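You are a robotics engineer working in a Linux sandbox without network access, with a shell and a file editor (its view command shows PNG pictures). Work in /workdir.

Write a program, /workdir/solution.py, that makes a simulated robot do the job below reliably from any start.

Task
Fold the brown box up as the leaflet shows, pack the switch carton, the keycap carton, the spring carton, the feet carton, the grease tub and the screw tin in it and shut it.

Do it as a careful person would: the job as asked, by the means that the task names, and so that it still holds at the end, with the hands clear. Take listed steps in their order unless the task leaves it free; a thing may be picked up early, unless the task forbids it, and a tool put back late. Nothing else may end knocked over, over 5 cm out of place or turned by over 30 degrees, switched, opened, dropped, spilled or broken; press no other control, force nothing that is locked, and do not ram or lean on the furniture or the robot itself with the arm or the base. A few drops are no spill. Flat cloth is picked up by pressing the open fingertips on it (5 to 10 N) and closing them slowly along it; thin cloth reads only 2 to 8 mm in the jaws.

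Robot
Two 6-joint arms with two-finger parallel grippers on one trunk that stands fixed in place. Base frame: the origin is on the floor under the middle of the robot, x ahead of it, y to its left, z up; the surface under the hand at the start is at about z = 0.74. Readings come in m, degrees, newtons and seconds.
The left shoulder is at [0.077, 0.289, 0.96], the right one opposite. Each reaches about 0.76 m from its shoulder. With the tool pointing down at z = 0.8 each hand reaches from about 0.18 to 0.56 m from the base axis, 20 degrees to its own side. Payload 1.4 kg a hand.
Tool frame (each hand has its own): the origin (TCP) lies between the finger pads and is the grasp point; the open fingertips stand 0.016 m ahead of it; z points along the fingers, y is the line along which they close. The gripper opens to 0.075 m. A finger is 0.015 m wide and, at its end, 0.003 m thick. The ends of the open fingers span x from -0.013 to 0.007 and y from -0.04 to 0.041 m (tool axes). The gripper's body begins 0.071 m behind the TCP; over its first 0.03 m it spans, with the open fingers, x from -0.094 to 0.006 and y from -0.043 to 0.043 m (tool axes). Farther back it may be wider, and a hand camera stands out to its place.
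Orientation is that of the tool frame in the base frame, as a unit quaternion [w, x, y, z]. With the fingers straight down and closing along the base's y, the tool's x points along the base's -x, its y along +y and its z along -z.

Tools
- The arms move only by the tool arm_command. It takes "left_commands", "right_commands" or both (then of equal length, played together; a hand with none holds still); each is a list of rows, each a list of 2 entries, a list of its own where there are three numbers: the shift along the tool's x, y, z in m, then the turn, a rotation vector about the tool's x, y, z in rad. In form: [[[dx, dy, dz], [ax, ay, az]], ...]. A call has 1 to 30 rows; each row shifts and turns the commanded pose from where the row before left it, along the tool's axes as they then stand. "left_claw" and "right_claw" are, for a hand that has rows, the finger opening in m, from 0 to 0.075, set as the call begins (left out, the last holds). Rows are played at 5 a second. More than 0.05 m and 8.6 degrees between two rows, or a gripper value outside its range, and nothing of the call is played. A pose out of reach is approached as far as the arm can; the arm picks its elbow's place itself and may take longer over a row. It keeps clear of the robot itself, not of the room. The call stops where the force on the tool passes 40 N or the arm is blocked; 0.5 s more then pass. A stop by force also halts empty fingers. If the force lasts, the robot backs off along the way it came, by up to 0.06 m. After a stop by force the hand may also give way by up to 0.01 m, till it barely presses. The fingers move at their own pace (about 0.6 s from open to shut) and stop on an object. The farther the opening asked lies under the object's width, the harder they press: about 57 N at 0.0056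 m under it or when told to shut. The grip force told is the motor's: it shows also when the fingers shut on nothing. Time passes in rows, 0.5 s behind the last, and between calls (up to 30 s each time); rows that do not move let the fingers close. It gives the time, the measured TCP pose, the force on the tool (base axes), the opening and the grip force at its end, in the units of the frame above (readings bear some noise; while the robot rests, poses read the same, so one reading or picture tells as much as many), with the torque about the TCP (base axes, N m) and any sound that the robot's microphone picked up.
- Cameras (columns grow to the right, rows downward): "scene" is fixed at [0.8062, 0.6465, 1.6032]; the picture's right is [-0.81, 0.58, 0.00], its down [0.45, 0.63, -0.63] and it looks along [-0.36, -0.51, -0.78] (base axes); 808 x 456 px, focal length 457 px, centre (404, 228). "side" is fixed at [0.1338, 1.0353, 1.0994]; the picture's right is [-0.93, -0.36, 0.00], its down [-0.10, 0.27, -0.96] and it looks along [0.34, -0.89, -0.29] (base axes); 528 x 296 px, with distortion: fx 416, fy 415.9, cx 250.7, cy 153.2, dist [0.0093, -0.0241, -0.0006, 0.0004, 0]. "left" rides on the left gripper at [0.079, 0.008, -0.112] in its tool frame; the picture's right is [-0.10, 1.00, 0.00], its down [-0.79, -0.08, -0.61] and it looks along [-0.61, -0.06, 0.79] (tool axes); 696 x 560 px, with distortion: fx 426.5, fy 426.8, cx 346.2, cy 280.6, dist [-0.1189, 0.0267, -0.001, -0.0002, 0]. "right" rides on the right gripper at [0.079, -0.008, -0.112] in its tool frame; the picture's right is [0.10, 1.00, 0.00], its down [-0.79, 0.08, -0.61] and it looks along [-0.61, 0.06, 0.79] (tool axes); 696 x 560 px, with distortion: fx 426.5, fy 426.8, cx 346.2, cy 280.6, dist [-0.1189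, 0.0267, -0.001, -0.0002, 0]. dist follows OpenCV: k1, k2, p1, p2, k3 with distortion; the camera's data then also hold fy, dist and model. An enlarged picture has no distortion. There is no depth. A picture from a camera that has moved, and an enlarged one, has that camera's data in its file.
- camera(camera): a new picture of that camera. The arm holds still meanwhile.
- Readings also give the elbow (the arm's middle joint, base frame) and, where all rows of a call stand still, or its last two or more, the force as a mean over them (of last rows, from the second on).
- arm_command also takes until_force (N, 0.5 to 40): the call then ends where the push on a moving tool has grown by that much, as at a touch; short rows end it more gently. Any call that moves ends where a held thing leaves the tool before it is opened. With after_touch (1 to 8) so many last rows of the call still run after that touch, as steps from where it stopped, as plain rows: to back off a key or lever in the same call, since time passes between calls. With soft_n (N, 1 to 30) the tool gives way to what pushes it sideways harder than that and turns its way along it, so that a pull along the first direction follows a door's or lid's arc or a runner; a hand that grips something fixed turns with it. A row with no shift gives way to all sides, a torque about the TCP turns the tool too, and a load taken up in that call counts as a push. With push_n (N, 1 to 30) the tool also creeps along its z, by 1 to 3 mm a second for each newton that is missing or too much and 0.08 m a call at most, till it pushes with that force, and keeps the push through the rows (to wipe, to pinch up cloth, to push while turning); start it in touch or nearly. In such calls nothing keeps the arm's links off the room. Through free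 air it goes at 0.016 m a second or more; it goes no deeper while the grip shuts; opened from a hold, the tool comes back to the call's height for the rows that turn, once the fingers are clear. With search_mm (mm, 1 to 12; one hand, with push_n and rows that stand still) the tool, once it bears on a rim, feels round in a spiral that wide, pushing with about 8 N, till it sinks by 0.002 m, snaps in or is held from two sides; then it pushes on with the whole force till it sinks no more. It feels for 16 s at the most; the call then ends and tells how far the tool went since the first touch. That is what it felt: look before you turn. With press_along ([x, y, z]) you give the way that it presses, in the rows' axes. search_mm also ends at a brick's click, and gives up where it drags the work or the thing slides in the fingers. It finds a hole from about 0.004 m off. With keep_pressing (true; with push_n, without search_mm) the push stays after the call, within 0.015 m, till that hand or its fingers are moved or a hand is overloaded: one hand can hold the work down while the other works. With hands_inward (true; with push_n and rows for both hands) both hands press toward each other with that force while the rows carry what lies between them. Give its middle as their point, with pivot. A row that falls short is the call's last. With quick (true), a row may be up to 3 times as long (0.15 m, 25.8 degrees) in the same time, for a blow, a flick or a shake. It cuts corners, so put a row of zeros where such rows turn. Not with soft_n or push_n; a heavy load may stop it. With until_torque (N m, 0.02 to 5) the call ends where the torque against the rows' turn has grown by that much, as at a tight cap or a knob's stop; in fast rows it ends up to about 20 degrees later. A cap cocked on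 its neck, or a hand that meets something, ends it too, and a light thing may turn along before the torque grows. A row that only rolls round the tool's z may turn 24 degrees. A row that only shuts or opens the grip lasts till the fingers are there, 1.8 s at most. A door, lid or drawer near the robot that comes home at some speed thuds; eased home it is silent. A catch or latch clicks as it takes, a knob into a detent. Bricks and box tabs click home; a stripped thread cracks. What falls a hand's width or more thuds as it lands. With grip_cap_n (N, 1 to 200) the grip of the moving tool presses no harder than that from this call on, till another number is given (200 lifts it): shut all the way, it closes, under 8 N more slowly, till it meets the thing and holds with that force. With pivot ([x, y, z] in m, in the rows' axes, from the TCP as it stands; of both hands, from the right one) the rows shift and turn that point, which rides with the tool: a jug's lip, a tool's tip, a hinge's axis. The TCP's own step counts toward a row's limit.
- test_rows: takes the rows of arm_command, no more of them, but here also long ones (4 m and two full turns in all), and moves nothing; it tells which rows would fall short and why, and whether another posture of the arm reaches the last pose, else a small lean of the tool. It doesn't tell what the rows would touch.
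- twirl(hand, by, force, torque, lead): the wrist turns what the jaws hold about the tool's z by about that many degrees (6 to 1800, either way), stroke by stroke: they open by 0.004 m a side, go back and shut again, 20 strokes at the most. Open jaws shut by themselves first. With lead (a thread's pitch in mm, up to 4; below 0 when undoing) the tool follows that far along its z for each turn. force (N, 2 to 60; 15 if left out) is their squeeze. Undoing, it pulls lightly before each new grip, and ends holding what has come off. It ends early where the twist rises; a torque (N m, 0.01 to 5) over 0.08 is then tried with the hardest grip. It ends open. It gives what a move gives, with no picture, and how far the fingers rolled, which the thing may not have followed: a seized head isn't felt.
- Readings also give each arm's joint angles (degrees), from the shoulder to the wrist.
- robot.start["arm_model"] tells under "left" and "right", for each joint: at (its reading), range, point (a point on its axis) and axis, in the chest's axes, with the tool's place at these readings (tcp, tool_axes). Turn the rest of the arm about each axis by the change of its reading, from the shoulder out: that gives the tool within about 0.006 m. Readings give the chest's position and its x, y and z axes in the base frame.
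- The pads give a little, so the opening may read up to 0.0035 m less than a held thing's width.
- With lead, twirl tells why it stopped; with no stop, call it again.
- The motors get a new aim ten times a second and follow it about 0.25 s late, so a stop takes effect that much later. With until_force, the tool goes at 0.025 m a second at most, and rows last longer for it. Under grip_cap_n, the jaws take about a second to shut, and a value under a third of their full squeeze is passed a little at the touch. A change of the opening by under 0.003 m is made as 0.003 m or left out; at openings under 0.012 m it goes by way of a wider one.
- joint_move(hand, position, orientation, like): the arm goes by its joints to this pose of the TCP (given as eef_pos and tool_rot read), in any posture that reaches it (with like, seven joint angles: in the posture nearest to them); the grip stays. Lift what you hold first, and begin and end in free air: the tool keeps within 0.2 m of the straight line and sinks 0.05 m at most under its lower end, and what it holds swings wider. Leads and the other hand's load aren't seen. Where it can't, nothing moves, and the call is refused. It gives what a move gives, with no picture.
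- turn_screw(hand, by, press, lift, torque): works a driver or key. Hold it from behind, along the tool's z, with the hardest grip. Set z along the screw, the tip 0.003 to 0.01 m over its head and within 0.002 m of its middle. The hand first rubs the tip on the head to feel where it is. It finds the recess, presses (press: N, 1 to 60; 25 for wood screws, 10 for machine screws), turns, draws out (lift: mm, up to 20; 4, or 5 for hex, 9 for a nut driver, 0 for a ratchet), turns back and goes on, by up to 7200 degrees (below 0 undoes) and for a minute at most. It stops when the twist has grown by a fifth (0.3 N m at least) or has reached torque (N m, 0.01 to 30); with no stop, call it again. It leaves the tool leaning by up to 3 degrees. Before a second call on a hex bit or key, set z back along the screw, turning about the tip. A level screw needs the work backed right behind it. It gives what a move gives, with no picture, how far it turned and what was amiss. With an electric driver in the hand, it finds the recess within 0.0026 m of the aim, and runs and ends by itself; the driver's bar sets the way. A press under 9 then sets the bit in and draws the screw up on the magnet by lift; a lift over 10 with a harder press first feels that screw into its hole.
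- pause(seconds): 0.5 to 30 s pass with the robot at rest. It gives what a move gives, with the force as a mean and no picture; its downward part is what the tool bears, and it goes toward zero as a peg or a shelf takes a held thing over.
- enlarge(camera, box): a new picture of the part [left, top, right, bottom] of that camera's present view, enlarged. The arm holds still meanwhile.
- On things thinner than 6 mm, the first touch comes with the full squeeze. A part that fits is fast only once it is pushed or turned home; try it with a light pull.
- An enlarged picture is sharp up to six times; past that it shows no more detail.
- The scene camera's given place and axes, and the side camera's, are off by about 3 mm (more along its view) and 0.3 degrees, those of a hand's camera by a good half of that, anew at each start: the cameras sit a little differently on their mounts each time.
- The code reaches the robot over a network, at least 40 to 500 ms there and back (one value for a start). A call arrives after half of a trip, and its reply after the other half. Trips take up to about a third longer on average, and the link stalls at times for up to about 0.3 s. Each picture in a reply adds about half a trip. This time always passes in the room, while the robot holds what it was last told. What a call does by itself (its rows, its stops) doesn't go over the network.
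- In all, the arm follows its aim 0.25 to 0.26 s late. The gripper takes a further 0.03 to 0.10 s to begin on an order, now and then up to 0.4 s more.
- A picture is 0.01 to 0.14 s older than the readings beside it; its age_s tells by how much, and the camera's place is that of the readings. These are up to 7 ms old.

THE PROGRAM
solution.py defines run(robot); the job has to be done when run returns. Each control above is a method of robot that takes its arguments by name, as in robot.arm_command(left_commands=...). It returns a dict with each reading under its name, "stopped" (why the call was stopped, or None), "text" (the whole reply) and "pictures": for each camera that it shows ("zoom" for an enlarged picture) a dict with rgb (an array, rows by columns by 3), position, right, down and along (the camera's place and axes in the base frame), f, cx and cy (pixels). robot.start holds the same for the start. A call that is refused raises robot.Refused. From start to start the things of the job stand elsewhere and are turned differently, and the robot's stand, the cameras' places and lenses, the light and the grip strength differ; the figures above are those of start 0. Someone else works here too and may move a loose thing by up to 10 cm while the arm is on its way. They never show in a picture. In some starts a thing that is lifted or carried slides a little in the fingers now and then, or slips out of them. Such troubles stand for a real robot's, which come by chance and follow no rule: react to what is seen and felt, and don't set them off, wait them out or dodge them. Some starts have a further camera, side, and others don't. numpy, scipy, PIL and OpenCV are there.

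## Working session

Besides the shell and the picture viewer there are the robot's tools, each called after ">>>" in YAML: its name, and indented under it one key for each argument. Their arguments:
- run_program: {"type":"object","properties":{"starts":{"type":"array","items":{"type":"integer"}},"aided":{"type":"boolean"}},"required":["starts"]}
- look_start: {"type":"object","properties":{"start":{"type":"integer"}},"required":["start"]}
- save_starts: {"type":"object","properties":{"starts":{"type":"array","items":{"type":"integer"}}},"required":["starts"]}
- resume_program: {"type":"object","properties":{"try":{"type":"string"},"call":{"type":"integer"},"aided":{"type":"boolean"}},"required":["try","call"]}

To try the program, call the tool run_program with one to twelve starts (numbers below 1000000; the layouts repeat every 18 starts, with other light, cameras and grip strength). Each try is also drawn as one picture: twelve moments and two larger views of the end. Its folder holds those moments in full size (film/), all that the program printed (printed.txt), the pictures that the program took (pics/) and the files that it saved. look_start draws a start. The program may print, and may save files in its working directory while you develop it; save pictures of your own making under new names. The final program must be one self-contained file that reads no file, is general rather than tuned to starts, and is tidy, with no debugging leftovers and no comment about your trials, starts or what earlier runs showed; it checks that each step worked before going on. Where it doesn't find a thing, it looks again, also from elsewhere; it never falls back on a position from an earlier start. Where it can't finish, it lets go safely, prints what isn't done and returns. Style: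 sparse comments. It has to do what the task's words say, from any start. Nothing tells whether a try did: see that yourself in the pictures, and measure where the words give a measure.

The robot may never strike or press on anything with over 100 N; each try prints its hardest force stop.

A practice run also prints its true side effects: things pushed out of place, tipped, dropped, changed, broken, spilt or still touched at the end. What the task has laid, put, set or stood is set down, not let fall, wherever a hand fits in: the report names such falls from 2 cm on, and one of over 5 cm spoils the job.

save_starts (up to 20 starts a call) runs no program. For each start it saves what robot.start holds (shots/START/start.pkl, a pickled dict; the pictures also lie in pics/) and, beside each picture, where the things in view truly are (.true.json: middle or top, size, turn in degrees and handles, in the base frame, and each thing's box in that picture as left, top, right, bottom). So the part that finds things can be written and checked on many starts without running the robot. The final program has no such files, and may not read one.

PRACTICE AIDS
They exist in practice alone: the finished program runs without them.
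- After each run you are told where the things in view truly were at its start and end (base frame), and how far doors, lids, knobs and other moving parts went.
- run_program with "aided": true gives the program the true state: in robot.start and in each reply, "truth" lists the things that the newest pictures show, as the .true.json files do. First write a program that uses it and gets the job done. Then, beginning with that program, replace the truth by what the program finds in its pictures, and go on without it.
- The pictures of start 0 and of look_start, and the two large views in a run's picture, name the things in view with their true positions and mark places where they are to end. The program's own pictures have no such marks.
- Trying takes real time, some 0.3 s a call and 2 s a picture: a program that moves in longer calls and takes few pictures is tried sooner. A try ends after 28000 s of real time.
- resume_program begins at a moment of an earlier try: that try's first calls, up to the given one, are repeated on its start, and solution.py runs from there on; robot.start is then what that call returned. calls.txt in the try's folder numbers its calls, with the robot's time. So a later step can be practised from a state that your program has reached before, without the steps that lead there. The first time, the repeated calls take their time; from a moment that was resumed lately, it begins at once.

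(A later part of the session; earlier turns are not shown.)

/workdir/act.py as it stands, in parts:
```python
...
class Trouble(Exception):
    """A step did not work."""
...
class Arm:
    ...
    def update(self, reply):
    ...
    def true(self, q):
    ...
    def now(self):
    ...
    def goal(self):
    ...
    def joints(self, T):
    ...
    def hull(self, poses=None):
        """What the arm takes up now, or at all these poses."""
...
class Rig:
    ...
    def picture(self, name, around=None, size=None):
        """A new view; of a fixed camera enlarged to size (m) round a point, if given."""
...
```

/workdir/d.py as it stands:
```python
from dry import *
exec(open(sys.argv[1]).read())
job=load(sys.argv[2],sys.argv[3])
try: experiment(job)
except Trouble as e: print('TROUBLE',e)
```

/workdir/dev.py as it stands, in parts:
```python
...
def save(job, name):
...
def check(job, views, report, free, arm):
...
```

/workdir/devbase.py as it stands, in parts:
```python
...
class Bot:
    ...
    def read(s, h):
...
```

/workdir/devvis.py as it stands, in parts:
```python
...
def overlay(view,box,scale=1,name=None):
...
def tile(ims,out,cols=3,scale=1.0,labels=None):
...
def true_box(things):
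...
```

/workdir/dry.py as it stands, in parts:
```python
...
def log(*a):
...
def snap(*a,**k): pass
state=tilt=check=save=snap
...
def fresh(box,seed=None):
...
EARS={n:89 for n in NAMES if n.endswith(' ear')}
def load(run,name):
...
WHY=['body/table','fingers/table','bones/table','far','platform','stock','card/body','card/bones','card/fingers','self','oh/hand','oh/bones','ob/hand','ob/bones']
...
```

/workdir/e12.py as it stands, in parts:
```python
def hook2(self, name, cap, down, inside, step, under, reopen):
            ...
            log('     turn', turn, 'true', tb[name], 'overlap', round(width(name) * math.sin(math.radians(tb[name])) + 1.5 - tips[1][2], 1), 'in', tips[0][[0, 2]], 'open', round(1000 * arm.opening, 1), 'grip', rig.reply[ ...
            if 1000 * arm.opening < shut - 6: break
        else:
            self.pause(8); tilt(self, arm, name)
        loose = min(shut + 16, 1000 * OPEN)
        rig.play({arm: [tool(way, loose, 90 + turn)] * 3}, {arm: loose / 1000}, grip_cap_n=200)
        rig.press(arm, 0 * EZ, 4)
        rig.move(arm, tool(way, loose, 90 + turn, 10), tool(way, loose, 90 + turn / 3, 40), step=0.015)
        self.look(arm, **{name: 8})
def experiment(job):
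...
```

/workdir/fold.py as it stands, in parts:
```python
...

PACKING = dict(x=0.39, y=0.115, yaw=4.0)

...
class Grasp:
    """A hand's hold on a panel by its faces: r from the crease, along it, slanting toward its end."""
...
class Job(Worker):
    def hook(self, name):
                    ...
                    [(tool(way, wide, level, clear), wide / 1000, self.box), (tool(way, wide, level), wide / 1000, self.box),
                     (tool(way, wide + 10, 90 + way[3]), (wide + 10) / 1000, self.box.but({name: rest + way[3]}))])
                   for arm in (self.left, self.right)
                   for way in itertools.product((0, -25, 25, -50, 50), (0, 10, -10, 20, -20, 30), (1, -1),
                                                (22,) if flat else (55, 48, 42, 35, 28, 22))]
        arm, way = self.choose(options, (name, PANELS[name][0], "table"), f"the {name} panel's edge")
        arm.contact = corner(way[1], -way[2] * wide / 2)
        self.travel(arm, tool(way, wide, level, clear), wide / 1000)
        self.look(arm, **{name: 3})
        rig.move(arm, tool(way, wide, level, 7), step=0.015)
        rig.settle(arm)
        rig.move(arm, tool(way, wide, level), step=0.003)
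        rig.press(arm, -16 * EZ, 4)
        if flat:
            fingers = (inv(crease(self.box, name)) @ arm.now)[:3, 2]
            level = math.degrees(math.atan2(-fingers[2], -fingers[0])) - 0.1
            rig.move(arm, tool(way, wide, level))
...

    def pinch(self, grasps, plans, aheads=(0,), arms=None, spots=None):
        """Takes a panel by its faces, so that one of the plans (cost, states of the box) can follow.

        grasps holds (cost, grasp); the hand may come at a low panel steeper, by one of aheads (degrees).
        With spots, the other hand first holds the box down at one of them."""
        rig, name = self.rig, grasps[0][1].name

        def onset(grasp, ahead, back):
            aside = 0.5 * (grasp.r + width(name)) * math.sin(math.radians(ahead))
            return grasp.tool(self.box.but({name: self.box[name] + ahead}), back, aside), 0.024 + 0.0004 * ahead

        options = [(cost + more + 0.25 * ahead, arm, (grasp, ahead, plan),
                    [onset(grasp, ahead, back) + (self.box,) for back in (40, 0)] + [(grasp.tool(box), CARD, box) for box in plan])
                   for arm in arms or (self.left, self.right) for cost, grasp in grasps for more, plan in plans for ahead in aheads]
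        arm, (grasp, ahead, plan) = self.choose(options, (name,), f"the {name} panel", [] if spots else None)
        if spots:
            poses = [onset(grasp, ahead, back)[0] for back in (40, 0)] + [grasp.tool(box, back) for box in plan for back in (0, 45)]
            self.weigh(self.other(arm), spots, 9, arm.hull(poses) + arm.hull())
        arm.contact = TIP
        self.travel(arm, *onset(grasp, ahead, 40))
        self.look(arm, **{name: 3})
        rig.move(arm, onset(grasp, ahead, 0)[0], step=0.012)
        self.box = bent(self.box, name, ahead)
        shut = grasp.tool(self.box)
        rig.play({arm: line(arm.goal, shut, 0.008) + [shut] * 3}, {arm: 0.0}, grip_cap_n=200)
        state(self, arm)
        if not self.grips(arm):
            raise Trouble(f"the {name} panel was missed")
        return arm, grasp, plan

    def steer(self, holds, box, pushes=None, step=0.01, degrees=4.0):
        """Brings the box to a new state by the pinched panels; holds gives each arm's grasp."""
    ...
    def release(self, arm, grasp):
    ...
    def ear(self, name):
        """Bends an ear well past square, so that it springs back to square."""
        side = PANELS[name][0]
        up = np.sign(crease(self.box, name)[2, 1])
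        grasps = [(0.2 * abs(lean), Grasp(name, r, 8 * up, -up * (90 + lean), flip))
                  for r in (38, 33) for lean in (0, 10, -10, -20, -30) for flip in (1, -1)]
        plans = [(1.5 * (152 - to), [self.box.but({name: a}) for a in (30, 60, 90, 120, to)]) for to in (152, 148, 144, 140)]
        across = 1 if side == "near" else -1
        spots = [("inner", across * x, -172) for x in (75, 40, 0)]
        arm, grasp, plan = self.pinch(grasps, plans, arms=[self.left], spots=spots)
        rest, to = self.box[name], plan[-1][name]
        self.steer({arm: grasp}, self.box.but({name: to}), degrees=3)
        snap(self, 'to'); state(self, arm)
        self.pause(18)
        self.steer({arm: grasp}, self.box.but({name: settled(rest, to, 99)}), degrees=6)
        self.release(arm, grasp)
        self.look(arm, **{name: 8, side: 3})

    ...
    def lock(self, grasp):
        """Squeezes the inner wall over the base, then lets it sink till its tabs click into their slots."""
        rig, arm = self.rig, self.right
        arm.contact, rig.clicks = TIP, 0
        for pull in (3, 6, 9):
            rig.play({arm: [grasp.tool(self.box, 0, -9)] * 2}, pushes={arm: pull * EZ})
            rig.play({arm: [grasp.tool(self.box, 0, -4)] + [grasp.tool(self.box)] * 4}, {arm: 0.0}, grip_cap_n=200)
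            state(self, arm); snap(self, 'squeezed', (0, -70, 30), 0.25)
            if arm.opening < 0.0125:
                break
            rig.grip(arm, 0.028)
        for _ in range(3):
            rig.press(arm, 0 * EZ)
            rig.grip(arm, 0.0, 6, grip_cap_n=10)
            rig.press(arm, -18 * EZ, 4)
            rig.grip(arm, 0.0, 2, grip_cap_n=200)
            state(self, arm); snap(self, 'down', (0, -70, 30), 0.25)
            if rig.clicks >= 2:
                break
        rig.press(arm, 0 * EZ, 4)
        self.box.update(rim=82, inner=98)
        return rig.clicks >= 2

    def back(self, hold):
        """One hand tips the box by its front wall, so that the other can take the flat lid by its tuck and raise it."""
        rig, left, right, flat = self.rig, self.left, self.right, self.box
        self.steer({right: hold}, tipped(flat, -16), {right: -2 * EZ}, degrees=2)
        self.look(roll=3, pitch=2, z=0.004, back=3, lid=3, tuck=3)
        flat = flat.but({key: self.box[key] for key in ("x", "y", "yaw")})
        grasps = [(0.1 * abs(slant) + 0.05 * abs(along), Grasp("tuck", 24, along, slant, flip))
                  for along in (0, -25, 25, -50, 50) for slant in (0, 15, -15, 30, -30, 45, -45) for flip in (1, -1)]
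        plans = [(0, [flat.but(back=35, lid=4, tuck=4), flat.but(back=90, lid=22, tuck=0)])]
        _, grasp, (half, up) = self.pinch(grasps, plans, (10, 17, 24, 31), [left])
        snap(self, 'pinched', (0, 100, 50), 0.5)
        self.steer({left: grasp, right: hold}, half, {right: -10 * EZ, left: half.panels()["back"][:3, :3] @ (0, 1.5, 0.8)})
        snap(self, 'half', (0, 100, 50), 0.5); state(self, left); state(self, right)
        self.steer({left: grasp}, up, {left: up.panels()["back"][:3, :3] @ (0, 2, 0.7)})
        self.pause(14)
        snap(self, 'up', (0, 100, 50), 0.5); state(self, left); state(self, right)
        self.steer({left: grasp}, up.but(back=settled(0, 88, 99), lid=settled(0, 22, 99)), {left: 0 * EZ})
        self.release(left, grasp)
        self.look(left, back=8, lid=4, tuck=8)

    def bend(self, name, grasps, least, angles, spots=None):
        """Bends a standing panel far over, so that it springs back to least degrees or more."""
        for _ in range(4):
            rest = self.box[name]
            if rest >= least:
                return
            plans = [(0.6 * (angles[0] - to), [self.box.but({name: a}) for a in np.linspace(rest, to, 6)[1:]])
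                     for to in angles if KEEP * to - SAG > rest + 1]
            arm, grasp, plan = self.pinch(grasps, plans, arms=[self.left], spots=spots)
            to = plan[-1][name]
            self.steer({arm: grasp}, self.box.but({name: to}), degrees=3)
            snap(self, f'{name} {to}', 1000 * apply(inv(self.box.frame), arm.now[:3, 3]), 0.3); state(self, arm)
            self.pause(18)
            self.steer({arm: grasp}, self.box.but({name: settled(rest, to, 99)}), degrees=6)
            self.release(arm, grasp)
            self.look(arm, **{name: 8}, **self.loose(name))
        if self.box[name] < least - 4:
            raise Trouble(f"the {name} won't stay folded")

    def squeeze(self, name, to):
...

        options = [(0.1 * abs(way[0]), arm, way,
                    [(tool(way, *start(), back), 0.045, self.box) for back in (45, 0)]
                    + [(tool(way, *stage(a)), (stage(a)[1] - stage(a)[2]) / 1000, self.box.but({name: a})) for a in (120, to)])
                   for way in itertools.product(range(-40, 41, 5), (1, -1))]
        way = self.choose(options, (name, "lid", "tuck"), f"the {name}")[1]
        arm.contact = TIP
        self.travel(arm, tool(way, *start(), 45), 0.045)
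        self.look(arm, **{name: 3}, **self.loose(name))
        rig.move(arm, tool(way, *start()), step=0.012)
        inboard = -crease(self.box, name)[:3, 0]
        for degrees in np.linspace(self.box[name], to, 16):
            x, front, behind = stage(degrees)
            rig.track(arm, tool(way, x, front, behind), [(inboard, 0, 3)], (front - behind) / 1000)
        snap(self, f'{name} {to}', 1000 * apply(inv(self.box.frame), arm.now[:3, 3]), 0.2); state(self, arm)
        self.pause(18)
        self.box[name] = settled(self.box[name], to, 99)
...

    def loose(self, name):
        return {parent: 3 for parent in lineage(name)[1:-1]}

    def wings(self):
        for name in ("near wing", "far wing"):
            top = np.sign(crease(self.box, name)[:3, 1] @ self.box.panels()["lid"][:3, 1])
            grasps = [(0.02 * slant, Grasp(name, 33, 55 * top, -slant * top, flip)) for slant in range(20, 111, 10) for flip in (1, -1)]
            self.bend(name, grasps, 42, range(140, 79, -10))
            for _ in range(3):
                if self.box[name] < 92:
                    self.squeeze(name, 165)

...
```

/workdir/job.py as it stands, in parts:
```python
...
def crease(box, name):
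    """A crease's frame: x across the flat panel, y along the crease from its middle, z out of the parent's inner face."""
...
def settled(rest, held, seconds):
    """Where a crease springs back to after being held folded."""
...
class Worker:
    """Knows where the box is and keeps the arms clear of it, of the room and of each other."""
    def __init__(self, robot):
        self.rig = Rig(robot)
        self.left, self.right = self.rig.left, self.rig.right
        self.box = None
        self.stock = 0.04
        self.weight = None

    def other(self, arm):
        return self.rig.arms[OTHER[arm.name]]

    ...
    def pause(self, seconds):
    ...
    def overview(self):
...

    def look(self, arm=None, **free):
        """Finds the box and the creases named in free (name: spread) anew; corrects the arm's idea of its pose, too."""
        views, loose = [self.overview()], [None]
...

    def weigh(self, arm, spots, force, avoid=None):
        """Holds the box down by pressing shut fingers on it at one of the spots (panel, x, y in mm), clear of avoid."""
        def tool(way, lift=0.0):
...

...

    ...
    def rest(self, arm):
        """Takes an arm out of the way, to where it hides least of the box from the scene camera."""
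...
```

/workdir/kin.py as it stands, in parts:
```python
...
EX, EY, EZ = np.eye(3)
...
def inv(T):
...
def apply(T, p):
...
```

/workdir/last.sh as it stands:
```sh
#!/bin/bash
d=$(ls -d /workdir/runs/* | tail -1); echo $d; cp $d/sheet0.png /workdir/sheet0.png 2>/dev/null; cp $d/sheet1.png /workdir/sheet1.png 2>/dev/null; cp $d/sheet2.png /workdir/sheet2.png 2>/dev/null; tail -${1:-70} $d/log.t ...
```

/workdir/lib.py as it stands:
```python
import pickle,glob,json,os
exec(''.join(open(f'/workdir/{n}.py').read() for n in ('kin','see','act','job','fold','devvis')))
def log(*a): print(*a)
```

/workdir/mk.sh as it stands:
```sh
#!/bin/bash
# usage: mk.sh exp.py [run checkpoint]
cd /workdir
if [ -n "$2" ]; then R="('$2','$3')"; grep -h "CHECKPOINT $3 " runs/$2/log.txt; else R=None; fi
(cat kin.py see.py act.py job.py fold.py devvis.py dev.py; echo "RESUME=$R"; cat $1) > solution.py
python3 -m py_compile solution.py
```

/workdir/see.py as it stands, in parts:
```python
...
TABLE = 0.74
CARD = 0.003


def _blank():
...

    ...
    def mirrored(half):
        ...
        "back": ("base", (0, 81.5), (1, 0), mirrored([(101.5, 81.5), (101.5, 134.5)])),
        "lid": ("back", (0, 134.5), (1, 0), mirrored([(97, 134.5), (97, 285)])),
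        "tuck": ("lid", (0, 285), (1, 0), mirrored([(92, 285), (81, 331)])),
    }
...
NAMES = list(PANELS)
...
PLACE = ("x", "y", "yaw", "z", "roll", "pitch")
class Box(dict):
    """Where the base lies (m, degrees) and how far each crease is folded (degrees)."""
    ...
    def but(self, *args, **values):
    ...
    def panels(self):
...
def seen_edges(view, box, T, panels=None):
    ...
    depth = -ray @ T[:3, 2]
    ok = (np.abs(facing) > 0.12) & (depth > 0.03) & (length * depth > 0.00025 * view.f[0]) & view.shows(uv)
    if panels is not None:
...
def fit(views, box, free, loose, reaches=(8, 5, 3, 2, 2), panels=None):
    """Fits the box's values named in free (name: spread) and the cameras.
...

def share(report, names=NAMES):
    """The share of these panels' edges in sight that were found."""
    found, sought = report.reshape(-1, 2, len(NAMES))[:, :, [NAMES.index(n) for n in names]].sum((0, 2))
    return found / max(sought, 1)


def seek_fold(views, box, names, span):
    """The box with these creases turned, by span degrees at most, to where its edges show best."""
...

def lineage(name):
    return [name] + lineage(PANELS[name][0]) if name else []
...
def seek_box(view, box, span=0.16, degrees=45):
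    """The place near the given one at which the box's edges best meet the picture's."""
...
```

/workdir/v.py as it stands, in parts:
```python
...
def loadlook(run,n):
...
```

```bash
cd /workdir && cat > t18.py <<'E'
from dry import *
import dry
dry.QUIET=True
def best(job,name,to):
    top = np.sign(crease(job.box, name)[:3, 1] @ job.box.panels()["lid"][:3, 1]); arm=job.left; out=[]
    for r,along in ((33,64),):
      for slant in range(50,126,10):
        for flip in (1,-1):
          for ahead in (0,30,45,60):
            g=Grasp(name,r,along*top,-slant*top,flip)
            aside=0.5*(r+45)*math.sin(math.radians(ahead))
            keys=[(g.tool(job.box.but({name:ahead}),b,aside),0.024+0.0004*ahead,job.box) for b in (30,0)]+[(g.tool(job.box.but({name:a})),CARD,job.box.but({name:a})) for a in np.linspace(ahead,to,3)]
            room=min(arm.room(arm.joints(T)) for T,_,_ in keys)
            if room<0: continue
            gap=1000*min(job.gap(arm,arm.joints(T),o,b,(name,),[]) for T,o,b in keys)
            out.append((min(room,gap,15)-0.01*ahead,ahead,slant,flip))
    return '%3.0f a%2d s%3d %2d'%max(out) if out else ' '*15
for lid in (62,):
 for x in (.36,.39,.42):
  for y in (.08,.12):
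    row=[]
    for yaw in (-10,0,10,20):
        job=fresh(Box(EARS,near=90,far=90,front=90,rim=82,inner=98,back=52,lid=lid-52,x=x,y=y,yaw=yaw)); job.stock=0
        row.append(' / '.join(best(job,name,95) for name in ('near wing','far wing')))
    print(lid,x,y,' | '.join(row),flush=True)
E
time python3 t18.py
```

```text
62 0.36 0.08  15 a45 s 50  1 /   7 a 0 s100  1 |  12 a60 s 80 -1 /   7 a 0 s100  1 |  -1 a30 s 70  1 /  15 a 0 s 90  1 |  -7 a 0 s100  1 /  15 a 0 s 90  1
62 0.36 0.12  14 a60 s 50  1 /   4 a 0 s100  1 |  13 a60 s 50  1 /   7 a 0 s100  1 |  -1 a30 s 70  1 /  11 a 0 s 90  1 |  -7 a60 s 70 -1 /  15 a 0 s 90  1
62 0.39 0.08  15 a45 s 50  1 /                 |  15 a45 s 60 -1 /   7 a 0 s100  1 |  14 a60 s 90 -1 /  11 a 0 s 90  1 |   4 a30 s 90 -1 /  15 a 0 s 90  1
62 0.39 0.12  15 a45 s 50  1 /                 |  15 a45 s 50  1 /   7 a 0 s100  1 |  14 a60 s 80 -1 /   7 a 0 s100  1 |   1 a45 s 90 -1 /  15 a 0 s 90  1
62 0.42 0.08  15 a30 s 50  1 /                 |  15 a45 s 60 -1 /   3 a 0 s100  1 |  15 a45 s 80 -1 /   7 a 0 s100  1 |  15 a45 s 90 -1 /  15 a 0 s 90  1
62 0.42 0.12  15 a30 s 50  1 /                 |  15 a30 s 50  1 /  -2 a60 s100 -1 |  15 a45 s 70 -1 /   7 a 0 s100  1 |  15 a45 s 80 -1 /  15 a 0 s 90  1
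real	0m27.019s
user	0m27.103s
sys	0m0.064s
```

```bash
cd /workdir && python3 - <<'E'
s=open('fold.py').read()
s=s.replace("def pinch(self, grasps, plans, aheads=(0,), arms=None, spots=None):","def pinch(self, grasps, plans, aheads=(0,), arms=None, spots=None, avoid=None):")
s=s.replace("""f"the {name} panel", [] if spots else None)""","""f"the {name} panel", [] if spots else avoid)""")
s=s.replace("""        plans = [(0, [flat.but(back=35, lid=4, tuck=4), flat.but(back=90, lid=22, tuck=0)])]
        _, grasp, (half, up) = self.pinch(grasps, plans, (10, 17, 24, 31), [left])
""","""        plans = [(90 - to, [flat.but(back=35, lid=8, tuck=6), flat.but(back=to, lid=12, tuck=8)]) for to in (88, 82, 76)]
        _, grasp, (half, up) = self.pinch(grasps, plans, (10, 17, 24, 31), [left], avoid=right.hull([right.goal, hold.tool(flat)]))
""")
s=s.replace("up.but(back=settled(0, 88, 99), lid=settled(0, 22, 99))","up.but(back=settled(0, up['back'], 99), lid=6, tuck=4)")
s=s.replace("def bend(self, name, grasps, least, angles, spots=None):","def bend(self, name, grasps, least, angles, aheads=(0,), spots=None):")
s=s.replace("arm, grasp, plan = self.pinch(grasps, plans, arms=[self.left], spots=spots)\n            to =","arm, grasp, plan = self.pinch(grasps, plans, aheads, [self.left], spots)\n            to =")
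s=s.replace("[self.box.but({name: a}) for a in np.linspace(rest, to, 6)[1:]])\n                     for to in angles","[self.box.but({name: a}) for a in np.linspace(rest + aheads[-1], to, 4)])\n                     for to in angles")
s=s.replace("""            grasps = [(0.02 * slant, Grasp(name, 33, 55 * top, -slant * top, flip)) for slant in range(20, 111, 10) for flip in (1, -1)]
            self.bend(name, grasps, 42, range(140, 79, -10))
""","""            grasps = [(0.05 * abs(slant - 90), Grasp(name, 33, 64 * top, -slant * top, flip)) for slant in range(50, 106, 5) for flip in (1, -1)]
            self.bend(name, grasps, 42, (100, 90, 80), (0, 15, 30, 45, 55))
""")
s=s.replace("PACKING = dict(x=0.39, y=0.115, yaw=4.0)","PACKING = dict(x=0.41, y=0.11, yaw=10.0)")
open('fold.py','w').write(s)
E
cat > e14.py <<'E'
def experiment(job):
    job.rest(job.left)
    job.steer({job.right: job.hold}, job.box.but(PACKING), step=0.006, degrees=2)
    job.back(job.hold); save(job,'back')
    job.wings(); save(job,'wings')
E
python3 d.py e14.py 039_start4 locked && ./mk.sh e14.py 039_start4 locked
```

```text
choose the tuck panel left ((24, -25, -30, 1), 24, [{'x': 0.41, 'y' 6.7 of 160
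choose the near wing panel left ((33, (-64.0), (65.0 5.0 of 222
choose the near wing left (5, -1) 7.3 of 12
choose the far wing panel left ((33, (64.0), (-95.0 2.3 of 45
choose the far wing left (10, -1) -2.9 of 7
CHECKPOINT locked call 667
```

>>> resume_program:
  try: "039_start4"
  call: 667
  aided: true

```text
start 4: the program ran to its end; ended at 1162 s after 27 calls; force stops 0; side effects: parcel front is still touched; parcel inner is still touched; picture: runs/041_start4/film.png
truly, at the start (base frame, m): brown box middle [0.457, 0.197, 0.741], turned -11.0 degrees; switch carton middle [0.389, -0.084, 0.762], turned -93.0 degrees; brown box inside top [0.457, 0.199, 0.743], turned -11.0 degrees; keycap carton middle [0.479, -0.169, 0.763], turned -93.0 degrees; spring carton middle [0.579, -0.095, 0.761], turned -93.0 degrees; feet carton middle [0.384, -0.164, 0.761], turned -93.0 degrees; grease tub middle [0.484, -0.089, 0.762], turned -93.0 degrees; screw tin middle [0.574, -0.175, 0.761], turned -93.0 degrees; brown box left front ear middle [0.311, 0.115, 0.741], turned to -0.0 degrees (shut 90.0, open 0.0); brown box left side middle [0.331, 0.221, 0.741], turned to 0.0 degrees (shut 90.0, open 0.0); brown box front wall middle [0.437, 0.091, 0.741], turned to -0.0 degrees (shut 90.0, open 0.0); brown box wall top middle [0.431, 0.061, 0.741], turned to -0.0 degrees (shut 90.0, open 0.0); brown box inner wall middle [0.426, 0.032, 0.741], turned to -0.0 degrees (shut 90.0, open 0.0); brown box left back ear middle [0.351, 0.326, 0.741], turned to 0.0 degrees (shut 90.0, open 0.0); brown box back wall middle [0.477, 0.303, 0.741], turned to -0.0 degrees (shut 90.0, open 0.0); brown box right front ear middle [0.563, 0.068,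 0.741], turned to -0.0 degrees (shut 90.0, open 0.0)
truly, at the end (base frame, m): brown box middle [0.407, 0.127, 0.742], turned 12.0 degrees; switch carton middle [0.437, -0.103, 0.762], turned -95.0 degrees; brown box inside top [0.407, 0.129, 0.744], turned 12.0 degrees; keycap carton middle [0.479, -0.169, 0.763], turned -93.0 degrees; spring carton middle [0.579, -0.095, 0.761], turned -93.0 degrees; feet carton middle [0.384, -0.164, 0.761], turned -93.0 degrees; grease tub middle [0.484, -0.089, 0.762], turned -93.0 degrees; brown box wall top middle [0.423, 0.05, 0.795], turned to 81.6 degrees (shut 90.0, open 0.0); brown box inner wall middle [0.423, 0.053, 0.769], turned to 98.8 degrees (shut 90.0, open 0.0); brown box front wall middle [0.424, 0.047, 0.768], turned to 89.6 degrees (shut 90.0, open 0.0); brown box left lid wing middle [0.253, 0.283, 0.827], turned to 0.4 degrees (shut 90.0, open 0.0); brown box right front ear middle [0.494, 0.065, 0.769], turned to 89.6 degrees (shut 90.0, open 0.0); brown box left side middle [0.308, 0.106, 0.769], turned to 91.3 degrees (shut 90.0, open 0.0); brown box right side middle [0.507, 0.148, 0.769], turned to 88.9 degrees (shut 90.0, open 0.0); brown box lid middle [0.369, 0.306, 0.824], turned to 6.8 degrees (shut 90.0, open 0.0); brown box lid flap middle [0.353, 0.377, 0.89], turned to 1.4 degrees (shut 90.0, open 0.0)
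truly, parts that move: brown box left front ear turns from 90 (shut) to 0 (open) degrees: -0 at the start, -0 to -0 on the way, -0 at the end; brown box left side turns from 90 (shut) to 0 (open) degrees: 0 at the start, 0 to 91.4 on the way, 91.3 at the end; brown box front wall turns from 90 (shut) to 0 (open) degrees: -0 at the start, -0 to 90.1 on the way, 89.6 at the end; brown box wall top turns from 90 (shut) to 0 (open) degrees: -0 at the start, -0 to 82 on the way, 81.6 at the end; brown box inner wall turns from 90 (shut) to 0 (open) degrees: -0 at the start, -0 to 99 on the way, 98.8 at the end; brown box left back ear turns from 90 (shut) to 0 (open) degrees: 0 at the start, 0 to 90.2 on the way, 90.2 at the end; brown box back wall turns from 90 (shut) to 0 (open) degrees: -0 at the start, -0 to 77.8 on the way, 34.3 at the end; brown box right front ear turns from 90 (shut) to 0 (open) degrees: -0 at the start, -0 to 89.6 on the way, 89.6 at the end
FAILED
```

```bash
cd /workdir && ./last.sh 70 200
```

```text
/workdir/runs/041_start4
look 671 0.71/286  err 2.0 -7.2 -1.0 back=-0/? lid=-2/? tuck=-1/? far=84/89
choose the tuck panel left ((24, -50, -30, 1), 10, [{'x': np.float6 8.5 of 156
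look 674 0.75/25 0.50/2 [ 0.  -0.   0.4] err 2.7 -8.1 -1.0 tuck=-1/0 far=84/89
     left tip [ 48.5 305.2  15.4] lag [-1.5 -3.  -3.2] push [0. 0. 0.] F [ 0.1  1.3 -1.7] open 2.1 grip 60.0
[0] pinched | x 0.4062 y 0.1202 yaw 12.1 z 0.763 tilt 15 rim=82 inner=99 front=90 tuck=4 near=91 lid=2 far=89
[1] half | x 0.4079 y 0.1264 yaw 12.0 z 0.744 tilt 2 rim=82 inner=98 front=90 tuck=5 near=91 lid=17 far=89 nbe=90
     left tip [ 51.9 251.9 151. ] lag [ 1.9  1.2 -0.1] push [0.  0.8 1.5] F [ 0.8  4.1 -0.2] open 2.1 grip 60.0
     right tip [-10.  -75.1  26.6] lag [5.  2.9 9.6] push [  0.   0. -10.] F [ 0.1 -0.6 14.1] open 8.6 grip 59.6
[2] up | x 0.4071 y 0.1264 yaw 12.2 z 0.744 tilt 2 rim=82 inner=98 front=90 tuck=4 near=91 lid=18 far=89
     left tip [ 52.3  70.2 228.5] lag [ 2.3 -3.2  2.4] push [-0.  -0.4  2.1] F [-1.4  1.  -1.1] open 2.1 grip 60.8
     right tip [-10.4 -75.   26.5] lag [4.6 3.  9.5] push [  0.   0. -10.] F [ 0.7 -0.5 14.2] open 8.6 grip 60.4
look 688 0.83/17 0.82/23 [ 1.3 -0.1  1.7] err 5.8 -11.3 -1.2 back=47/? lid=6/7 tuck=4/1 far=84/89
CHECKPOINT back call 688
choose the near wing panel left ((33, np.float64(-64.0), np.float64(65.0 7.5 of 213
look 692 0.60/92 0.62/131 [ 0.1 -0.8  2. ] err -0.4 -8.4 -1.0 near wing=0/0 far=84/89
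     left tip [-116.3  166.1  146.8] lag [-0.4 -1.8 -4.6] push [0. 0. 0.] F [ 0.   0.6 -0.8] open 0.0 grip 46.0
Traceback (most recent call last):
  File "solution.py", line 1655, in run
    experiment(job)
    ~~~~~~~~~~^^^^^
  File "solution.py", line 1682, in experiment
    job.wings(); save(job,'wings')
    ~~~~~~~~~^^
  File "solution.py", line 1540, in wings
    self.bend(name, grasps, 42, (100, 90, 80), (0, 15, 30, 45, 55))
    ~~~~~~~~~^^^^^^^^^^^^^^^^^^^^^^^^^^^^^^^^^^^^^^^^^^^^^^^^^^^^^^
  File "solution.py", line 1484, in bend
    arm, grasp, plan = self.pinch(grasps, plans, aheads, [self.left], spots)
                       ~~~~~~~~~~^^^^^^^^^^^^^^^^^^^^^^^^^^^^^^^^^^^^^^^^^^^
  File "solution.py", line 1273, in pinch
    raise Trouble(f"the {name} panel was missed")
<run_path>.Trouble: the near wing panel was missed
```

```bash
cd /workdir && python3 v.py 041_start4 692 688 && ls runs/041_start4 && tail -8 runs/041_start4/calls.txt
```

```text
calls.txt
ck_back.pkl
film
film.png
log.txt
look671.pkl
look674.pkl
look688.pkl
look692.pkl
pics
printed.txt
sheet0.png
shot0.jpg
shot1.jpg
shot2.jpg
solution.py
687 1146.0 s enlarge
688 1146.3 s camera
689 1156.0 s arm_command
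690 1157.2 s arm_command
691 1157.4 s enlarge
692 1157.7 s camera
693 1159.3 s arm_command
694 1161.6 s arm_command
```

View /workdir/tmp.png

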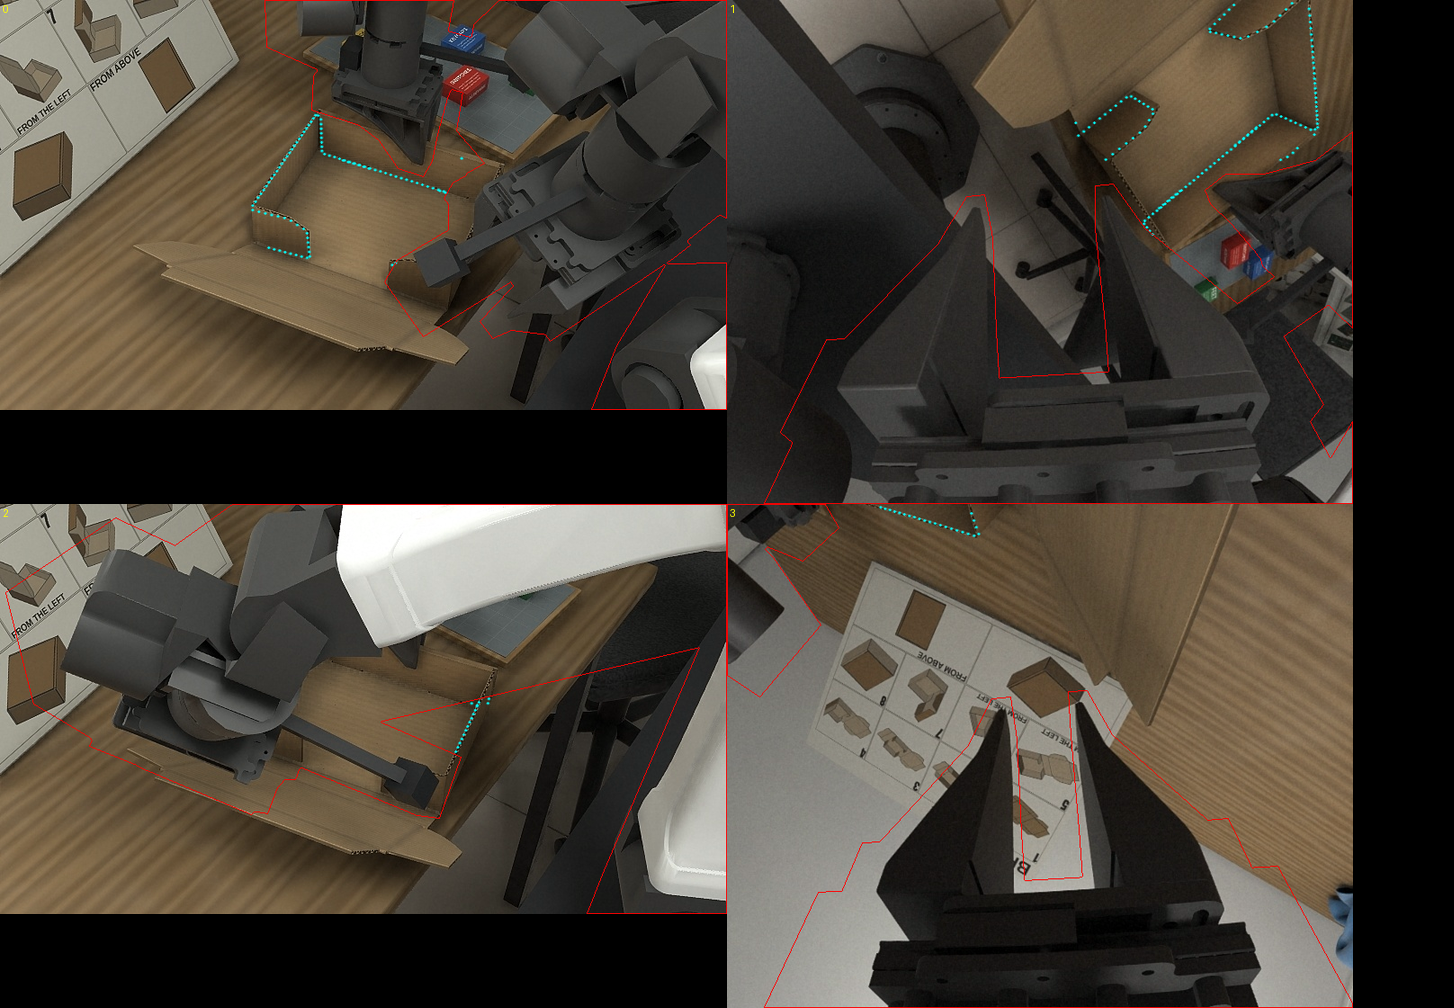

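```bash
cd /workdir && python3 - <<'E'
s=open('see.py').read()
old=s[s.index("def seek_fold("):s.index("def lineage(")]
new='''def merit(report):
    return report[:, 0].sum() - 0.45 * report[:, 1].sum()


def best_fit(views, boxes, free, loose, reaches, panels=None):
    """Of the fits begun at each of these boxes, the one whose edges show best; later ones must be clearly better."""
    starts, best = [view.T for view in views], None
    for box in boxes:
        for view, T in zip(views, starts):
            view.T = T
        box, report = fit(views, box, free, loose, reaches, panels)
        if best is None or merit(report) > merit(best[1]) + 1.5:
            best = box, report, [view.T for view in views]
    for view, T in zip(views, best[2]):
        view.T = T
    return best[:2]


def offspring(name):
    return [other for other in NAMES if name in lineage(other)]


def fit_folds(views, box, free, loose):
    """Fits the box; a crease whose spread in free is 8 degrees or more is sought over three times that."""
    unsure = [name for name in NAMES if free.get(name, 0) >= 8]
    starts = [view.T for view in views]
    for i, name in enumerate(unsure):
        shown = [panel for panel in NAMES if not set(unsure[i + 1:]) & set(lineage(panel)) or panel in offspring(name)]
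        turns = sorted(np.arange(-3, 3.1, 0.75) * free[name], key=abs)
        box = best_fit(views, [box.but({name: box[name] + by}) for by in turns],
                       {key: min(spread, 4) for key, spread in free.items() if key in PLACE or key in shown}, loose, (12, 7, 4, 2), shown)[0]
        for view, T in zip(views, starts):
            view.T = T
    return fit(views, box, {key: min(spread, 4) for key, spread in free.items()}, loose, (12, 8, 5, 3, 2, 2))


'''
s=s.replace(old,new)
s=s.replace("(np.abs(facing) > 0.12)","(np.abs(facing) > GRAZE)")
s=s.replace("CARD = 0.003\n","CARD = 0.003\nGRAZE = 0.02\n",1)
open('see.py','w').write(s)
E
cat > t22.py <<'E'
from v import *
import lib,time
place=dict(x=0.006,y=0.006,yaw=2.0)
ims=[]
for run,n,free in (('041_start4',688,dict(back=8,lid=4,tuck=4)),('041_start4',692,dict(back=8,lid=4,tuck=3)),('040_start4',687,dict(back=8,lid=4,tuck=4)),('041_start4',674,dict(tuck=3,lid=2,back=2))):
  for g in (0.12,0.02):
    lib.GRAZE=g
    views,box,d=loadlook(run,n); t=time.time()
    b,rep=fit_folds(views,box,dict(place,**free),[None,(0.002,0.5,views[1].T[:3,3]+0.12*views[1].T[:3,2])])
    tb=true_box(d['truth'])
    print(n,g,{k:(round(b[k],1),round(tb[k],1) if k in tb.known else '?') for k in free},[f'{share(r):.2f}/{r[1].sum():.0f}' for r in rep],round(share(rep,offspring('lid')),2),round(time.time()-t,1))
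  ims+=[overlay(v,b) for v in views]
tile(ims,'tmp.png',4,0.5)
E
python3 t22.py
```

```text
688 0.12 {'back': (np.float64(39.5), '?'), 'lid': (np.float64(1.5), 6.9), 'tuck': (np.float64(2.5), 1.4)} ['0.63/74', '0.64/89'] 0.67 0.3
688 0.02 {'back': (np.float64(39.5), '?'), 'lid': (np.float64(1.5), 6.9), 'tuck': (np.float64(2.5), 1.4)} ['0.63/74', '0.64/89'] 0.67 0.4
692 0.12 {'back': (np.float64(38.7), '?'), 'lid': (np.float64(2.5), '?'), 'tuck': (np.float64(3.0), '?')} ['0.58/190', '0.58/166'] 0.45 0.4
692 0.02 {'back': (np.float64(39.4), '?'), 'lid': (np.float64(1.7), '?'), 'tuck': (np.float64(3.1), '?')} ['0.56/188', '0.54/185'] 0.48 0.4
687 0.12 {'back': (np.float64(33.2), '?'), 'lid': (np.float64(10.9), '?'), 'tuck': (np.float64(2.3), 7.2)} ['0.52/155', '0.62/136'] 0.55 0.4
687 0.02 {'back': (np.float64(33.2), '?'), 'lid': (np.float64(10.9), '?'), 'tuck': (np.float64(2.3), 7.2)} ['0.52/155', '0.62/136'] 0.55 0.4
674 0.12 {'tuck': (np.float64(-0.8), 0.0), 'lid': (np.float64(-1.7), -0.5), 'back': (np.float64(-0.1), '?')} ['0.75/25', '0.50/2'] 0.67 0.1
674 0.02 {'tuck': (np.float64(-0.7), 0.0), 'lid': (np.float64(-1.6), -0.5), 'back': (np.float64(0.1), '?')} ['0.72/28', '0.96/23'] 0.93 0.0
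```

View /workdir/tmp.png

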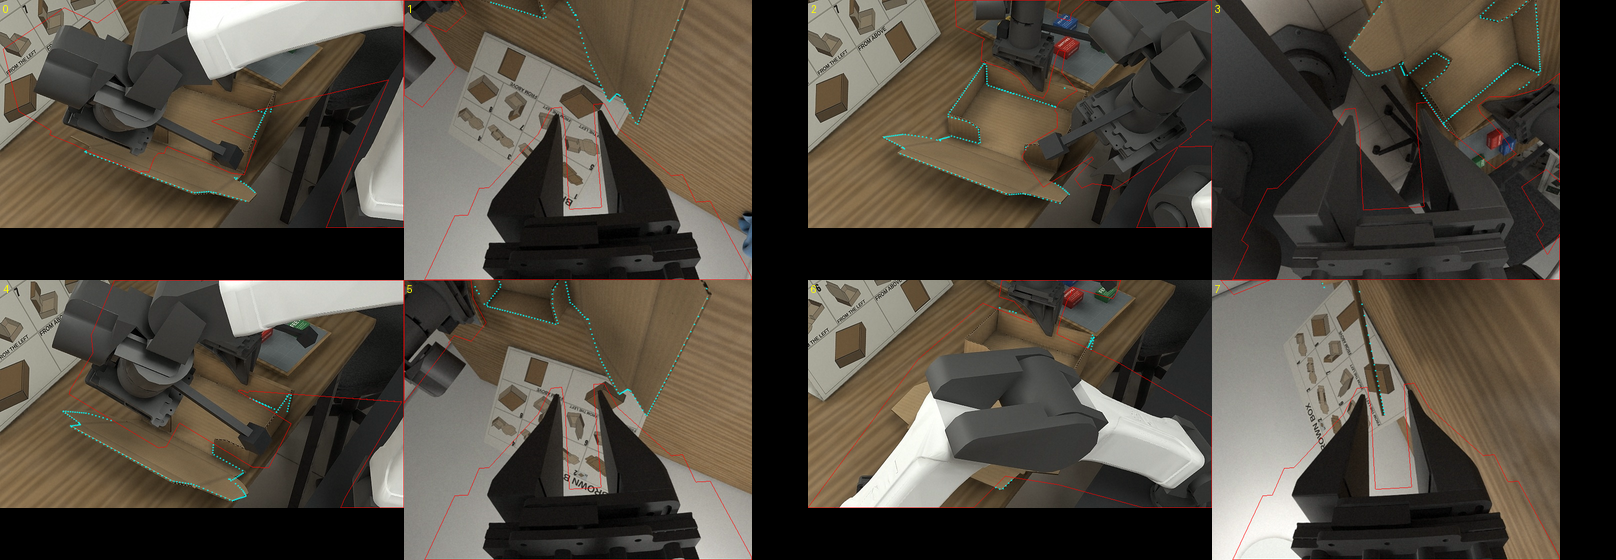

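```bash
cd /workdir && cat > t23.py <<'E'
from v import *
for run,n in (('041_start4',688),('041_start4',692)):
    views,box,d=loadlook(run,n); tb=true_box(d['truth'])
    for t in d['truth']:
        if 'pivot' in t: print(t['name'],t['now'],(1000*apply(inv(tb.frame),t['pivot'])).round(1),(1000*apply(inv(tb.frame),t['centre'])).round(1))
E
python3 t23.py
```

```text
brown box wall top 81.6 [ -0.2 -82.4  52.5] [ -0.4 -78.3  53.5]
brown box inner wall 98.9 [  0.2 -75.4  54.5] [  0.2 -75.4  27.5]
brown box front wall 89.6 [ -0.  -81.5  -0.5] [ -0.  -81.5  26.5]
brown box lid flap 1.4 [ -0.1 239.6 134.5] [  0.3 255.9 149.5]
brown box left side 91.3 [-101.2    0.4    0.5] [-101.2    0.4   27.5]
brown box right side 88.9 [101.2   0.2   0.5] [102.2   0.   27.5]
brown box lid 6.9 [  0.2 126.   32.5] [ -0.  182.3  83.5]
brown box left back ear 90.2 [-101.    78.1   28.5] [-71.4  77.9  27.5]
brown box right back ear 89.6 [102.6  78.7  28.5] [73.  78.8 28.5]
brown box wall top 81.6 [ -0.1 -81.6  52.5] [ -0.4 -78.5  53.5]
brown box inner wall 98.8 [  0.2 -75.5  54.5] [  0.2 -75.5  27.5]
brown box front wall 89.6 [ -0.1 -81.6  -0.5] [ -0.1 -81.6  26.5]
brown box right front ear 89.6 [102.  -77.8  27.5] [ 72.1 -78.6  27.5]
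brown box left side 91.3 [-101.2    0.3    0.5] [-101.2    0.3   27.5]
brown box left lid wing 0.4 [-97.1 182.4  82.5] [-118.1  184.9   85.5]
brown box right side 88.9 [101.2   0.    0.5] [102.2  -0.2  27.5]
brown box left back ear 90.2 [-101.    77.9   28.5] [-71.4  77.8  27.5]
```

```bash
cd /workdir && cat > t23.py <<'E'
from v import *
import collections
acc=collections.defaultdict(list)
for f in glob.glob('shots/*/pics/*.true.json'):
    th=json.load(open(f)); th=th['things'] if isinstance(th,dict) and 'things' in th else th
    if not any(t['name']=='brown box' for t in th): continue
    tb=true_box(th)
    for t in th:
        if 'pivot' in t: acc[t['name']].append(np.r_[1000*apply(inv(tb.frame),t['pivot']),1000*apply(inv(tb.frame),t['centre']),1000*np.array(t['size'])])
for k,v in acc.items(): print(k,len(v),np.mean(v,0).round(1))
E
python3 t23.py
```

```text
Traceback (most recent call last):
  File "/workdir/t23.py", line 9, in <module>
    if 'pivot' in t: acc[t['name']].append(np.r_[1000*apply(inv(tb.frame),t['pivot']),1000*apply(inv(tb.frame),t['centre']),1000*np.array(t['size'])])
                                                                                                                                          ~^^^^^^^^
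KeyError: 'size'
```

```bash
cd /workdir && sed -i "s/,1000\*np.array(t\['size'\])//" t23.py && python3 t23.py
```

```text
brown box left front ear 72 [-128.9  -78.3   -0.5 -128.  -107.5   -0.5]
brown box inner wall 68 [  -0.  -141.4   -0.5   -0.  -167.7   -0.5]
brown box wall top 72 [  -0.  -134.6   -0.5   -0.1 -138.3   -0.5]
brown box front wall 72 [  -0.1  -81.5   -0.5    0.  -108.4   -0.5]
brown box left side 72 [-101.4   -0.1   -0.5 -128.2    0.1   -0.5]
brown box right front ear 28 [ 129.   -78.3   -0.5  128.  -107.7   -0.5]
brown box left back ear 68 [-128.6   78.1   -0.5 -127.9  107.5   -0.5]
brown box back wall 56 [  0.   81.7  -0.5   0.  108.1  -0.5]
brown box left lid wing 20 [ -96.6  211.3   -0.5 -117.3  214.8   -0.5]
brown box right side 4 [101.4  -0.4  -0.5 128.2  -0.3  -0.5]
```

```bash
cd /workdir && python3 - <<'E'
s=open('see.py').read()
s=s.replace("mirrored([(97, 134.5), (97, 285)])","mirrored([(97, 134.5), (97, 287.7)])").replace('("lid", (0, 285), (1, 0), mirrored([(92, 285), (81, 331)]))','("lid", (0, 287.7), (1, 0), mirrored([(91.5, 287.7), (81, 331)]))')
s=s.replace("GRAZE = 0.02\n","").replace("(np.abs(facing) > GRAZE)","(np.abs(facing) > 0.02)")
s=s.replace('''def share(report, names=NAMES):
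    """The share of these panels' edges in sight that were found."""
    found, sought = report.reshape(-1, 2, len(NAMES))[:, :, [NAMES.index(n) for n in names]].sum((0, 2))
    return found / max(sought, 1)
''','''def tally(report, names=NAMES):
    """How many of these panels' edge samples were found, and how many were in sight."""
    return report.reshape(-1, 2, len(NAMES))[:, :, [NAMES.index(n) for n in names]].sum((0, 2))


def share(report, names=NAMES):
    found, sought = tally(report, names)
    return found / max(sought, 1)
''')
open('see.py','w').write(s)
s=open('job.py').read()
old=s[s.index("    def look(self, arm=None"):s.index("    def weigh(self")]
new='''    def look(self, arm=None, **spreads):
        """Finds the box and its creases anew, given how unsure they are; corrects the arm's idea of its pose, too."""
        free = {name: 2 for name in NAMES[1:] if self.box[name] and name not in self.locked}
        free.update(x=0.006, y=0.006, yaw=2.0, **spreads)
        place = {key: free[key] for key in PLACE if key in free}
        sure = [name for name in NAMES if all(free.get(crease, 0) < 8 for crease in lineage(name))]
        views, loose = [self.overview()], [None]
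        box, report = fit(views, self.box, place, loose, (20, 12, 8, 5, 3, 2), sure)
        if share(report, sure) < 0.55:
            other, found = fit(views, seek_box(views[0], self.box, 0.11, 30), place, loose, (8, 5, 3, 2), sure)
            if share(found, sure) > 0.55 and tally(found, sure)[0] > max(40, 1.2 * tally(report, sure)[0]):
                box = other
            elif share(report, sure) < 0.4:
                box = self.box
        if arm:
            arm.fix = np.eye(4)
            views.append(self.rig.picture(arm.name))
            loose.append((0.002, 0.5, arm.now[:3, 3]))
        starts = [view.T for view in views]
        self.box, report = fit_folds(views, box, free, loose)
        astray = {name: 10 for name in NAMES if free.get(name, 8) < 8
                  and tally(report, offspring(name))[1] > 12 and share(report, offspring(name)) < 0.35}
        if astray:
            log('astray', astray)
            for view, T in zip(views, starts):
                view.T = T
            self.box, report = fit_folds(views, box, dict(free, **astray), loose)
        if arm:
            arm.fix = views[1].T @ inv(starts[1])
        check(self, views, report, spreads, arm)
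        if tally(report)[1] > 30 and share(report) < 0.35:
            self.box = box
            raise Trouble("the box doesn't look as expected")
        return report

'''
s=s.replace(old,new)
s=s.replace("        self.weight = None\n\n    def other","        self.weight = None\n        self.locked = set()\n\n    def other")
open('job.py','w').write(s)
s=open('fold.py').read()
s=s.replace("""        self.box.update(rim=82, inner=98)
        return rig.clicks >= 2
""","""        self.box.update(WALLED)
        self.locked = set(WALLED)
        return rig.clicks >= 2
""")
s=s.replace("PACKING = dict(","WALLED = {\"near\": 90, \"far\": 90, \"front\": 90, \"rim\": 82, \"inner\": 98, \"near front ear\": 90, \"far front ear\": 90}\nPACKING = dict(")
old=s[s.index("        plans = [(90 - to, [flat.but(back=35"):s.index("    def bend(self")]
new='''        plans = [(90 - to, [flat.but(back=35, lid=8, tuck=6), flat.but(back=to, lid=12, tuck=8), flat.but(back=42, lid=to - 22, tuck=4)])
                 for to in (88, 82, 76)]
        _, grasp, (half, up, bowed) = self.pinch(grasps, plans, (10, 17, 24, 31), [left], avoid=right.hull([right.goal, hold.tool(flat)]))
        self.steer({left: grasp, right: hold}, half, {right: -10 * EZ, left: half.panels()["back"][:3, :3] @ (0, 1.5, 0.8)})
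        self.steer({left: grasp}, up, {left: up.panels()["back"][:3, :3] @ (0, 2, 0.7)})
        self.pause(14)
        snap(self, 'up', (0, 100, 50), 0.5); state(self, left); state(self, right)
        self.steer({left: grasp}, bowed, {left: bowed.panels()["lid"][:3, :3] @ (0, -3, 0.8)})
        self.pause(14)
        snap(self, 'bowed', (0, 100, 50), 0.5); state(self, left); state(self, right)
        self.steer({left: grasp}, up.but(back=settled(0, up["back"], 99) - 10, lid=settled(0, bowed["lid"], 99) - 3, tuck=2), {left: 0 * EZ})
        self.release(left, grasp)
        self.rest(left)
        self.look(back=8, lid=8, tuck=4)
        snap(self, 'free', (0, 100, 50), 0.5)

'''
s=s.replace(old,new)
s=s.replace("self.look(arm, **{name: 8}, **self.loose(name))","self.look(arm, **{name: 8})").replace("self.look(arm, **{name: 3}, **self.loose(name))","self.look(arm, **{name: 3})")
s=s.replace("""    def loose(self, name):
        return {parent: 3 for parent in lineage(name)[1:-1]}

""","")
open('fold.py','w').write(s)
E
cat > e14.py <<'E'
def experiment(job):
    job.box.update(WALLED); job.locked=set(WALLED)
    job.rest(job.left)
    job.steer({job.right: job.hold}, job.box.but(PACKING), step=0.006, degrees=2)
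    job.back(job.hold); save(job,'back')
    job.wings(); save(job,'wings')
E
python3 d.py e14.py 039_start4 locked && ./mk.sh e14.py 039_start4 locked
```

```text
choose the tuck panel left ((24, -50, -30, 1), 10, [{'x': 0.41, 'y' 8.5 of 156
choose the near wing panel left ((33, (-64.0), (75.0 4.5 of 229
choose the near wing left (0, -1) -1.3 of 13
choose the far wing panel left ((33, (64.0), (-95.0 0.5 of 45
TROUBLE the left hand has no free way to [0.5   0.318 0.937]
CHECKPOINT locked call 667
```

```bash
cd /workdir && cat > t21.py <<'E'
from dry import *
import time
exec(open('e14.py').read())
job=load('039_start4','locked'); L=job.left
_t=Worker.travel
def travel(self,arm,T,claw=None):
    try: _t(self,arm,T,claw)
    except Trouble:
        a,b=arm.want,arm.joints(T); print(np.degrees([a,b]).round(), arm.goal[:3,3], dict(self.box)['back'],self.box['lid']); o=self.other(arm).hull(); t=time.time()
        for u in np.linspace(0,1,11): print(round(1000*self.gap(arm,a+u*(b-a),0.045,other=o)),WHY[self.why],end=' | ')
        print(time.time()-t)
        raise
Worker.travel=travel
experiment(job)
E
python3 t21.py 2>&1 | grep -v "^ " | tail -6
```

```text
choose the near wing left (0, -1) -1.3 of 13
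choose the far wing panel left ((33, (64.0), (-95.0 0.5 of 45
[[-10.  -5. 119.  69.  68.  -1.]
9 card/fingers | 6 card/fingers | 4 card/fingers | 3 card/fingers | 4 card/fingers | 5 card/fingers | 6 card/fingers | 9 card/fingers | 12 card/fingers | 20 card/fingers | 29 card/fingers | 0.05107712745666504
Traceback (most recent call last):
dry.Trouble: the left hand has no free way to [0.5   0.318 0.937]
```

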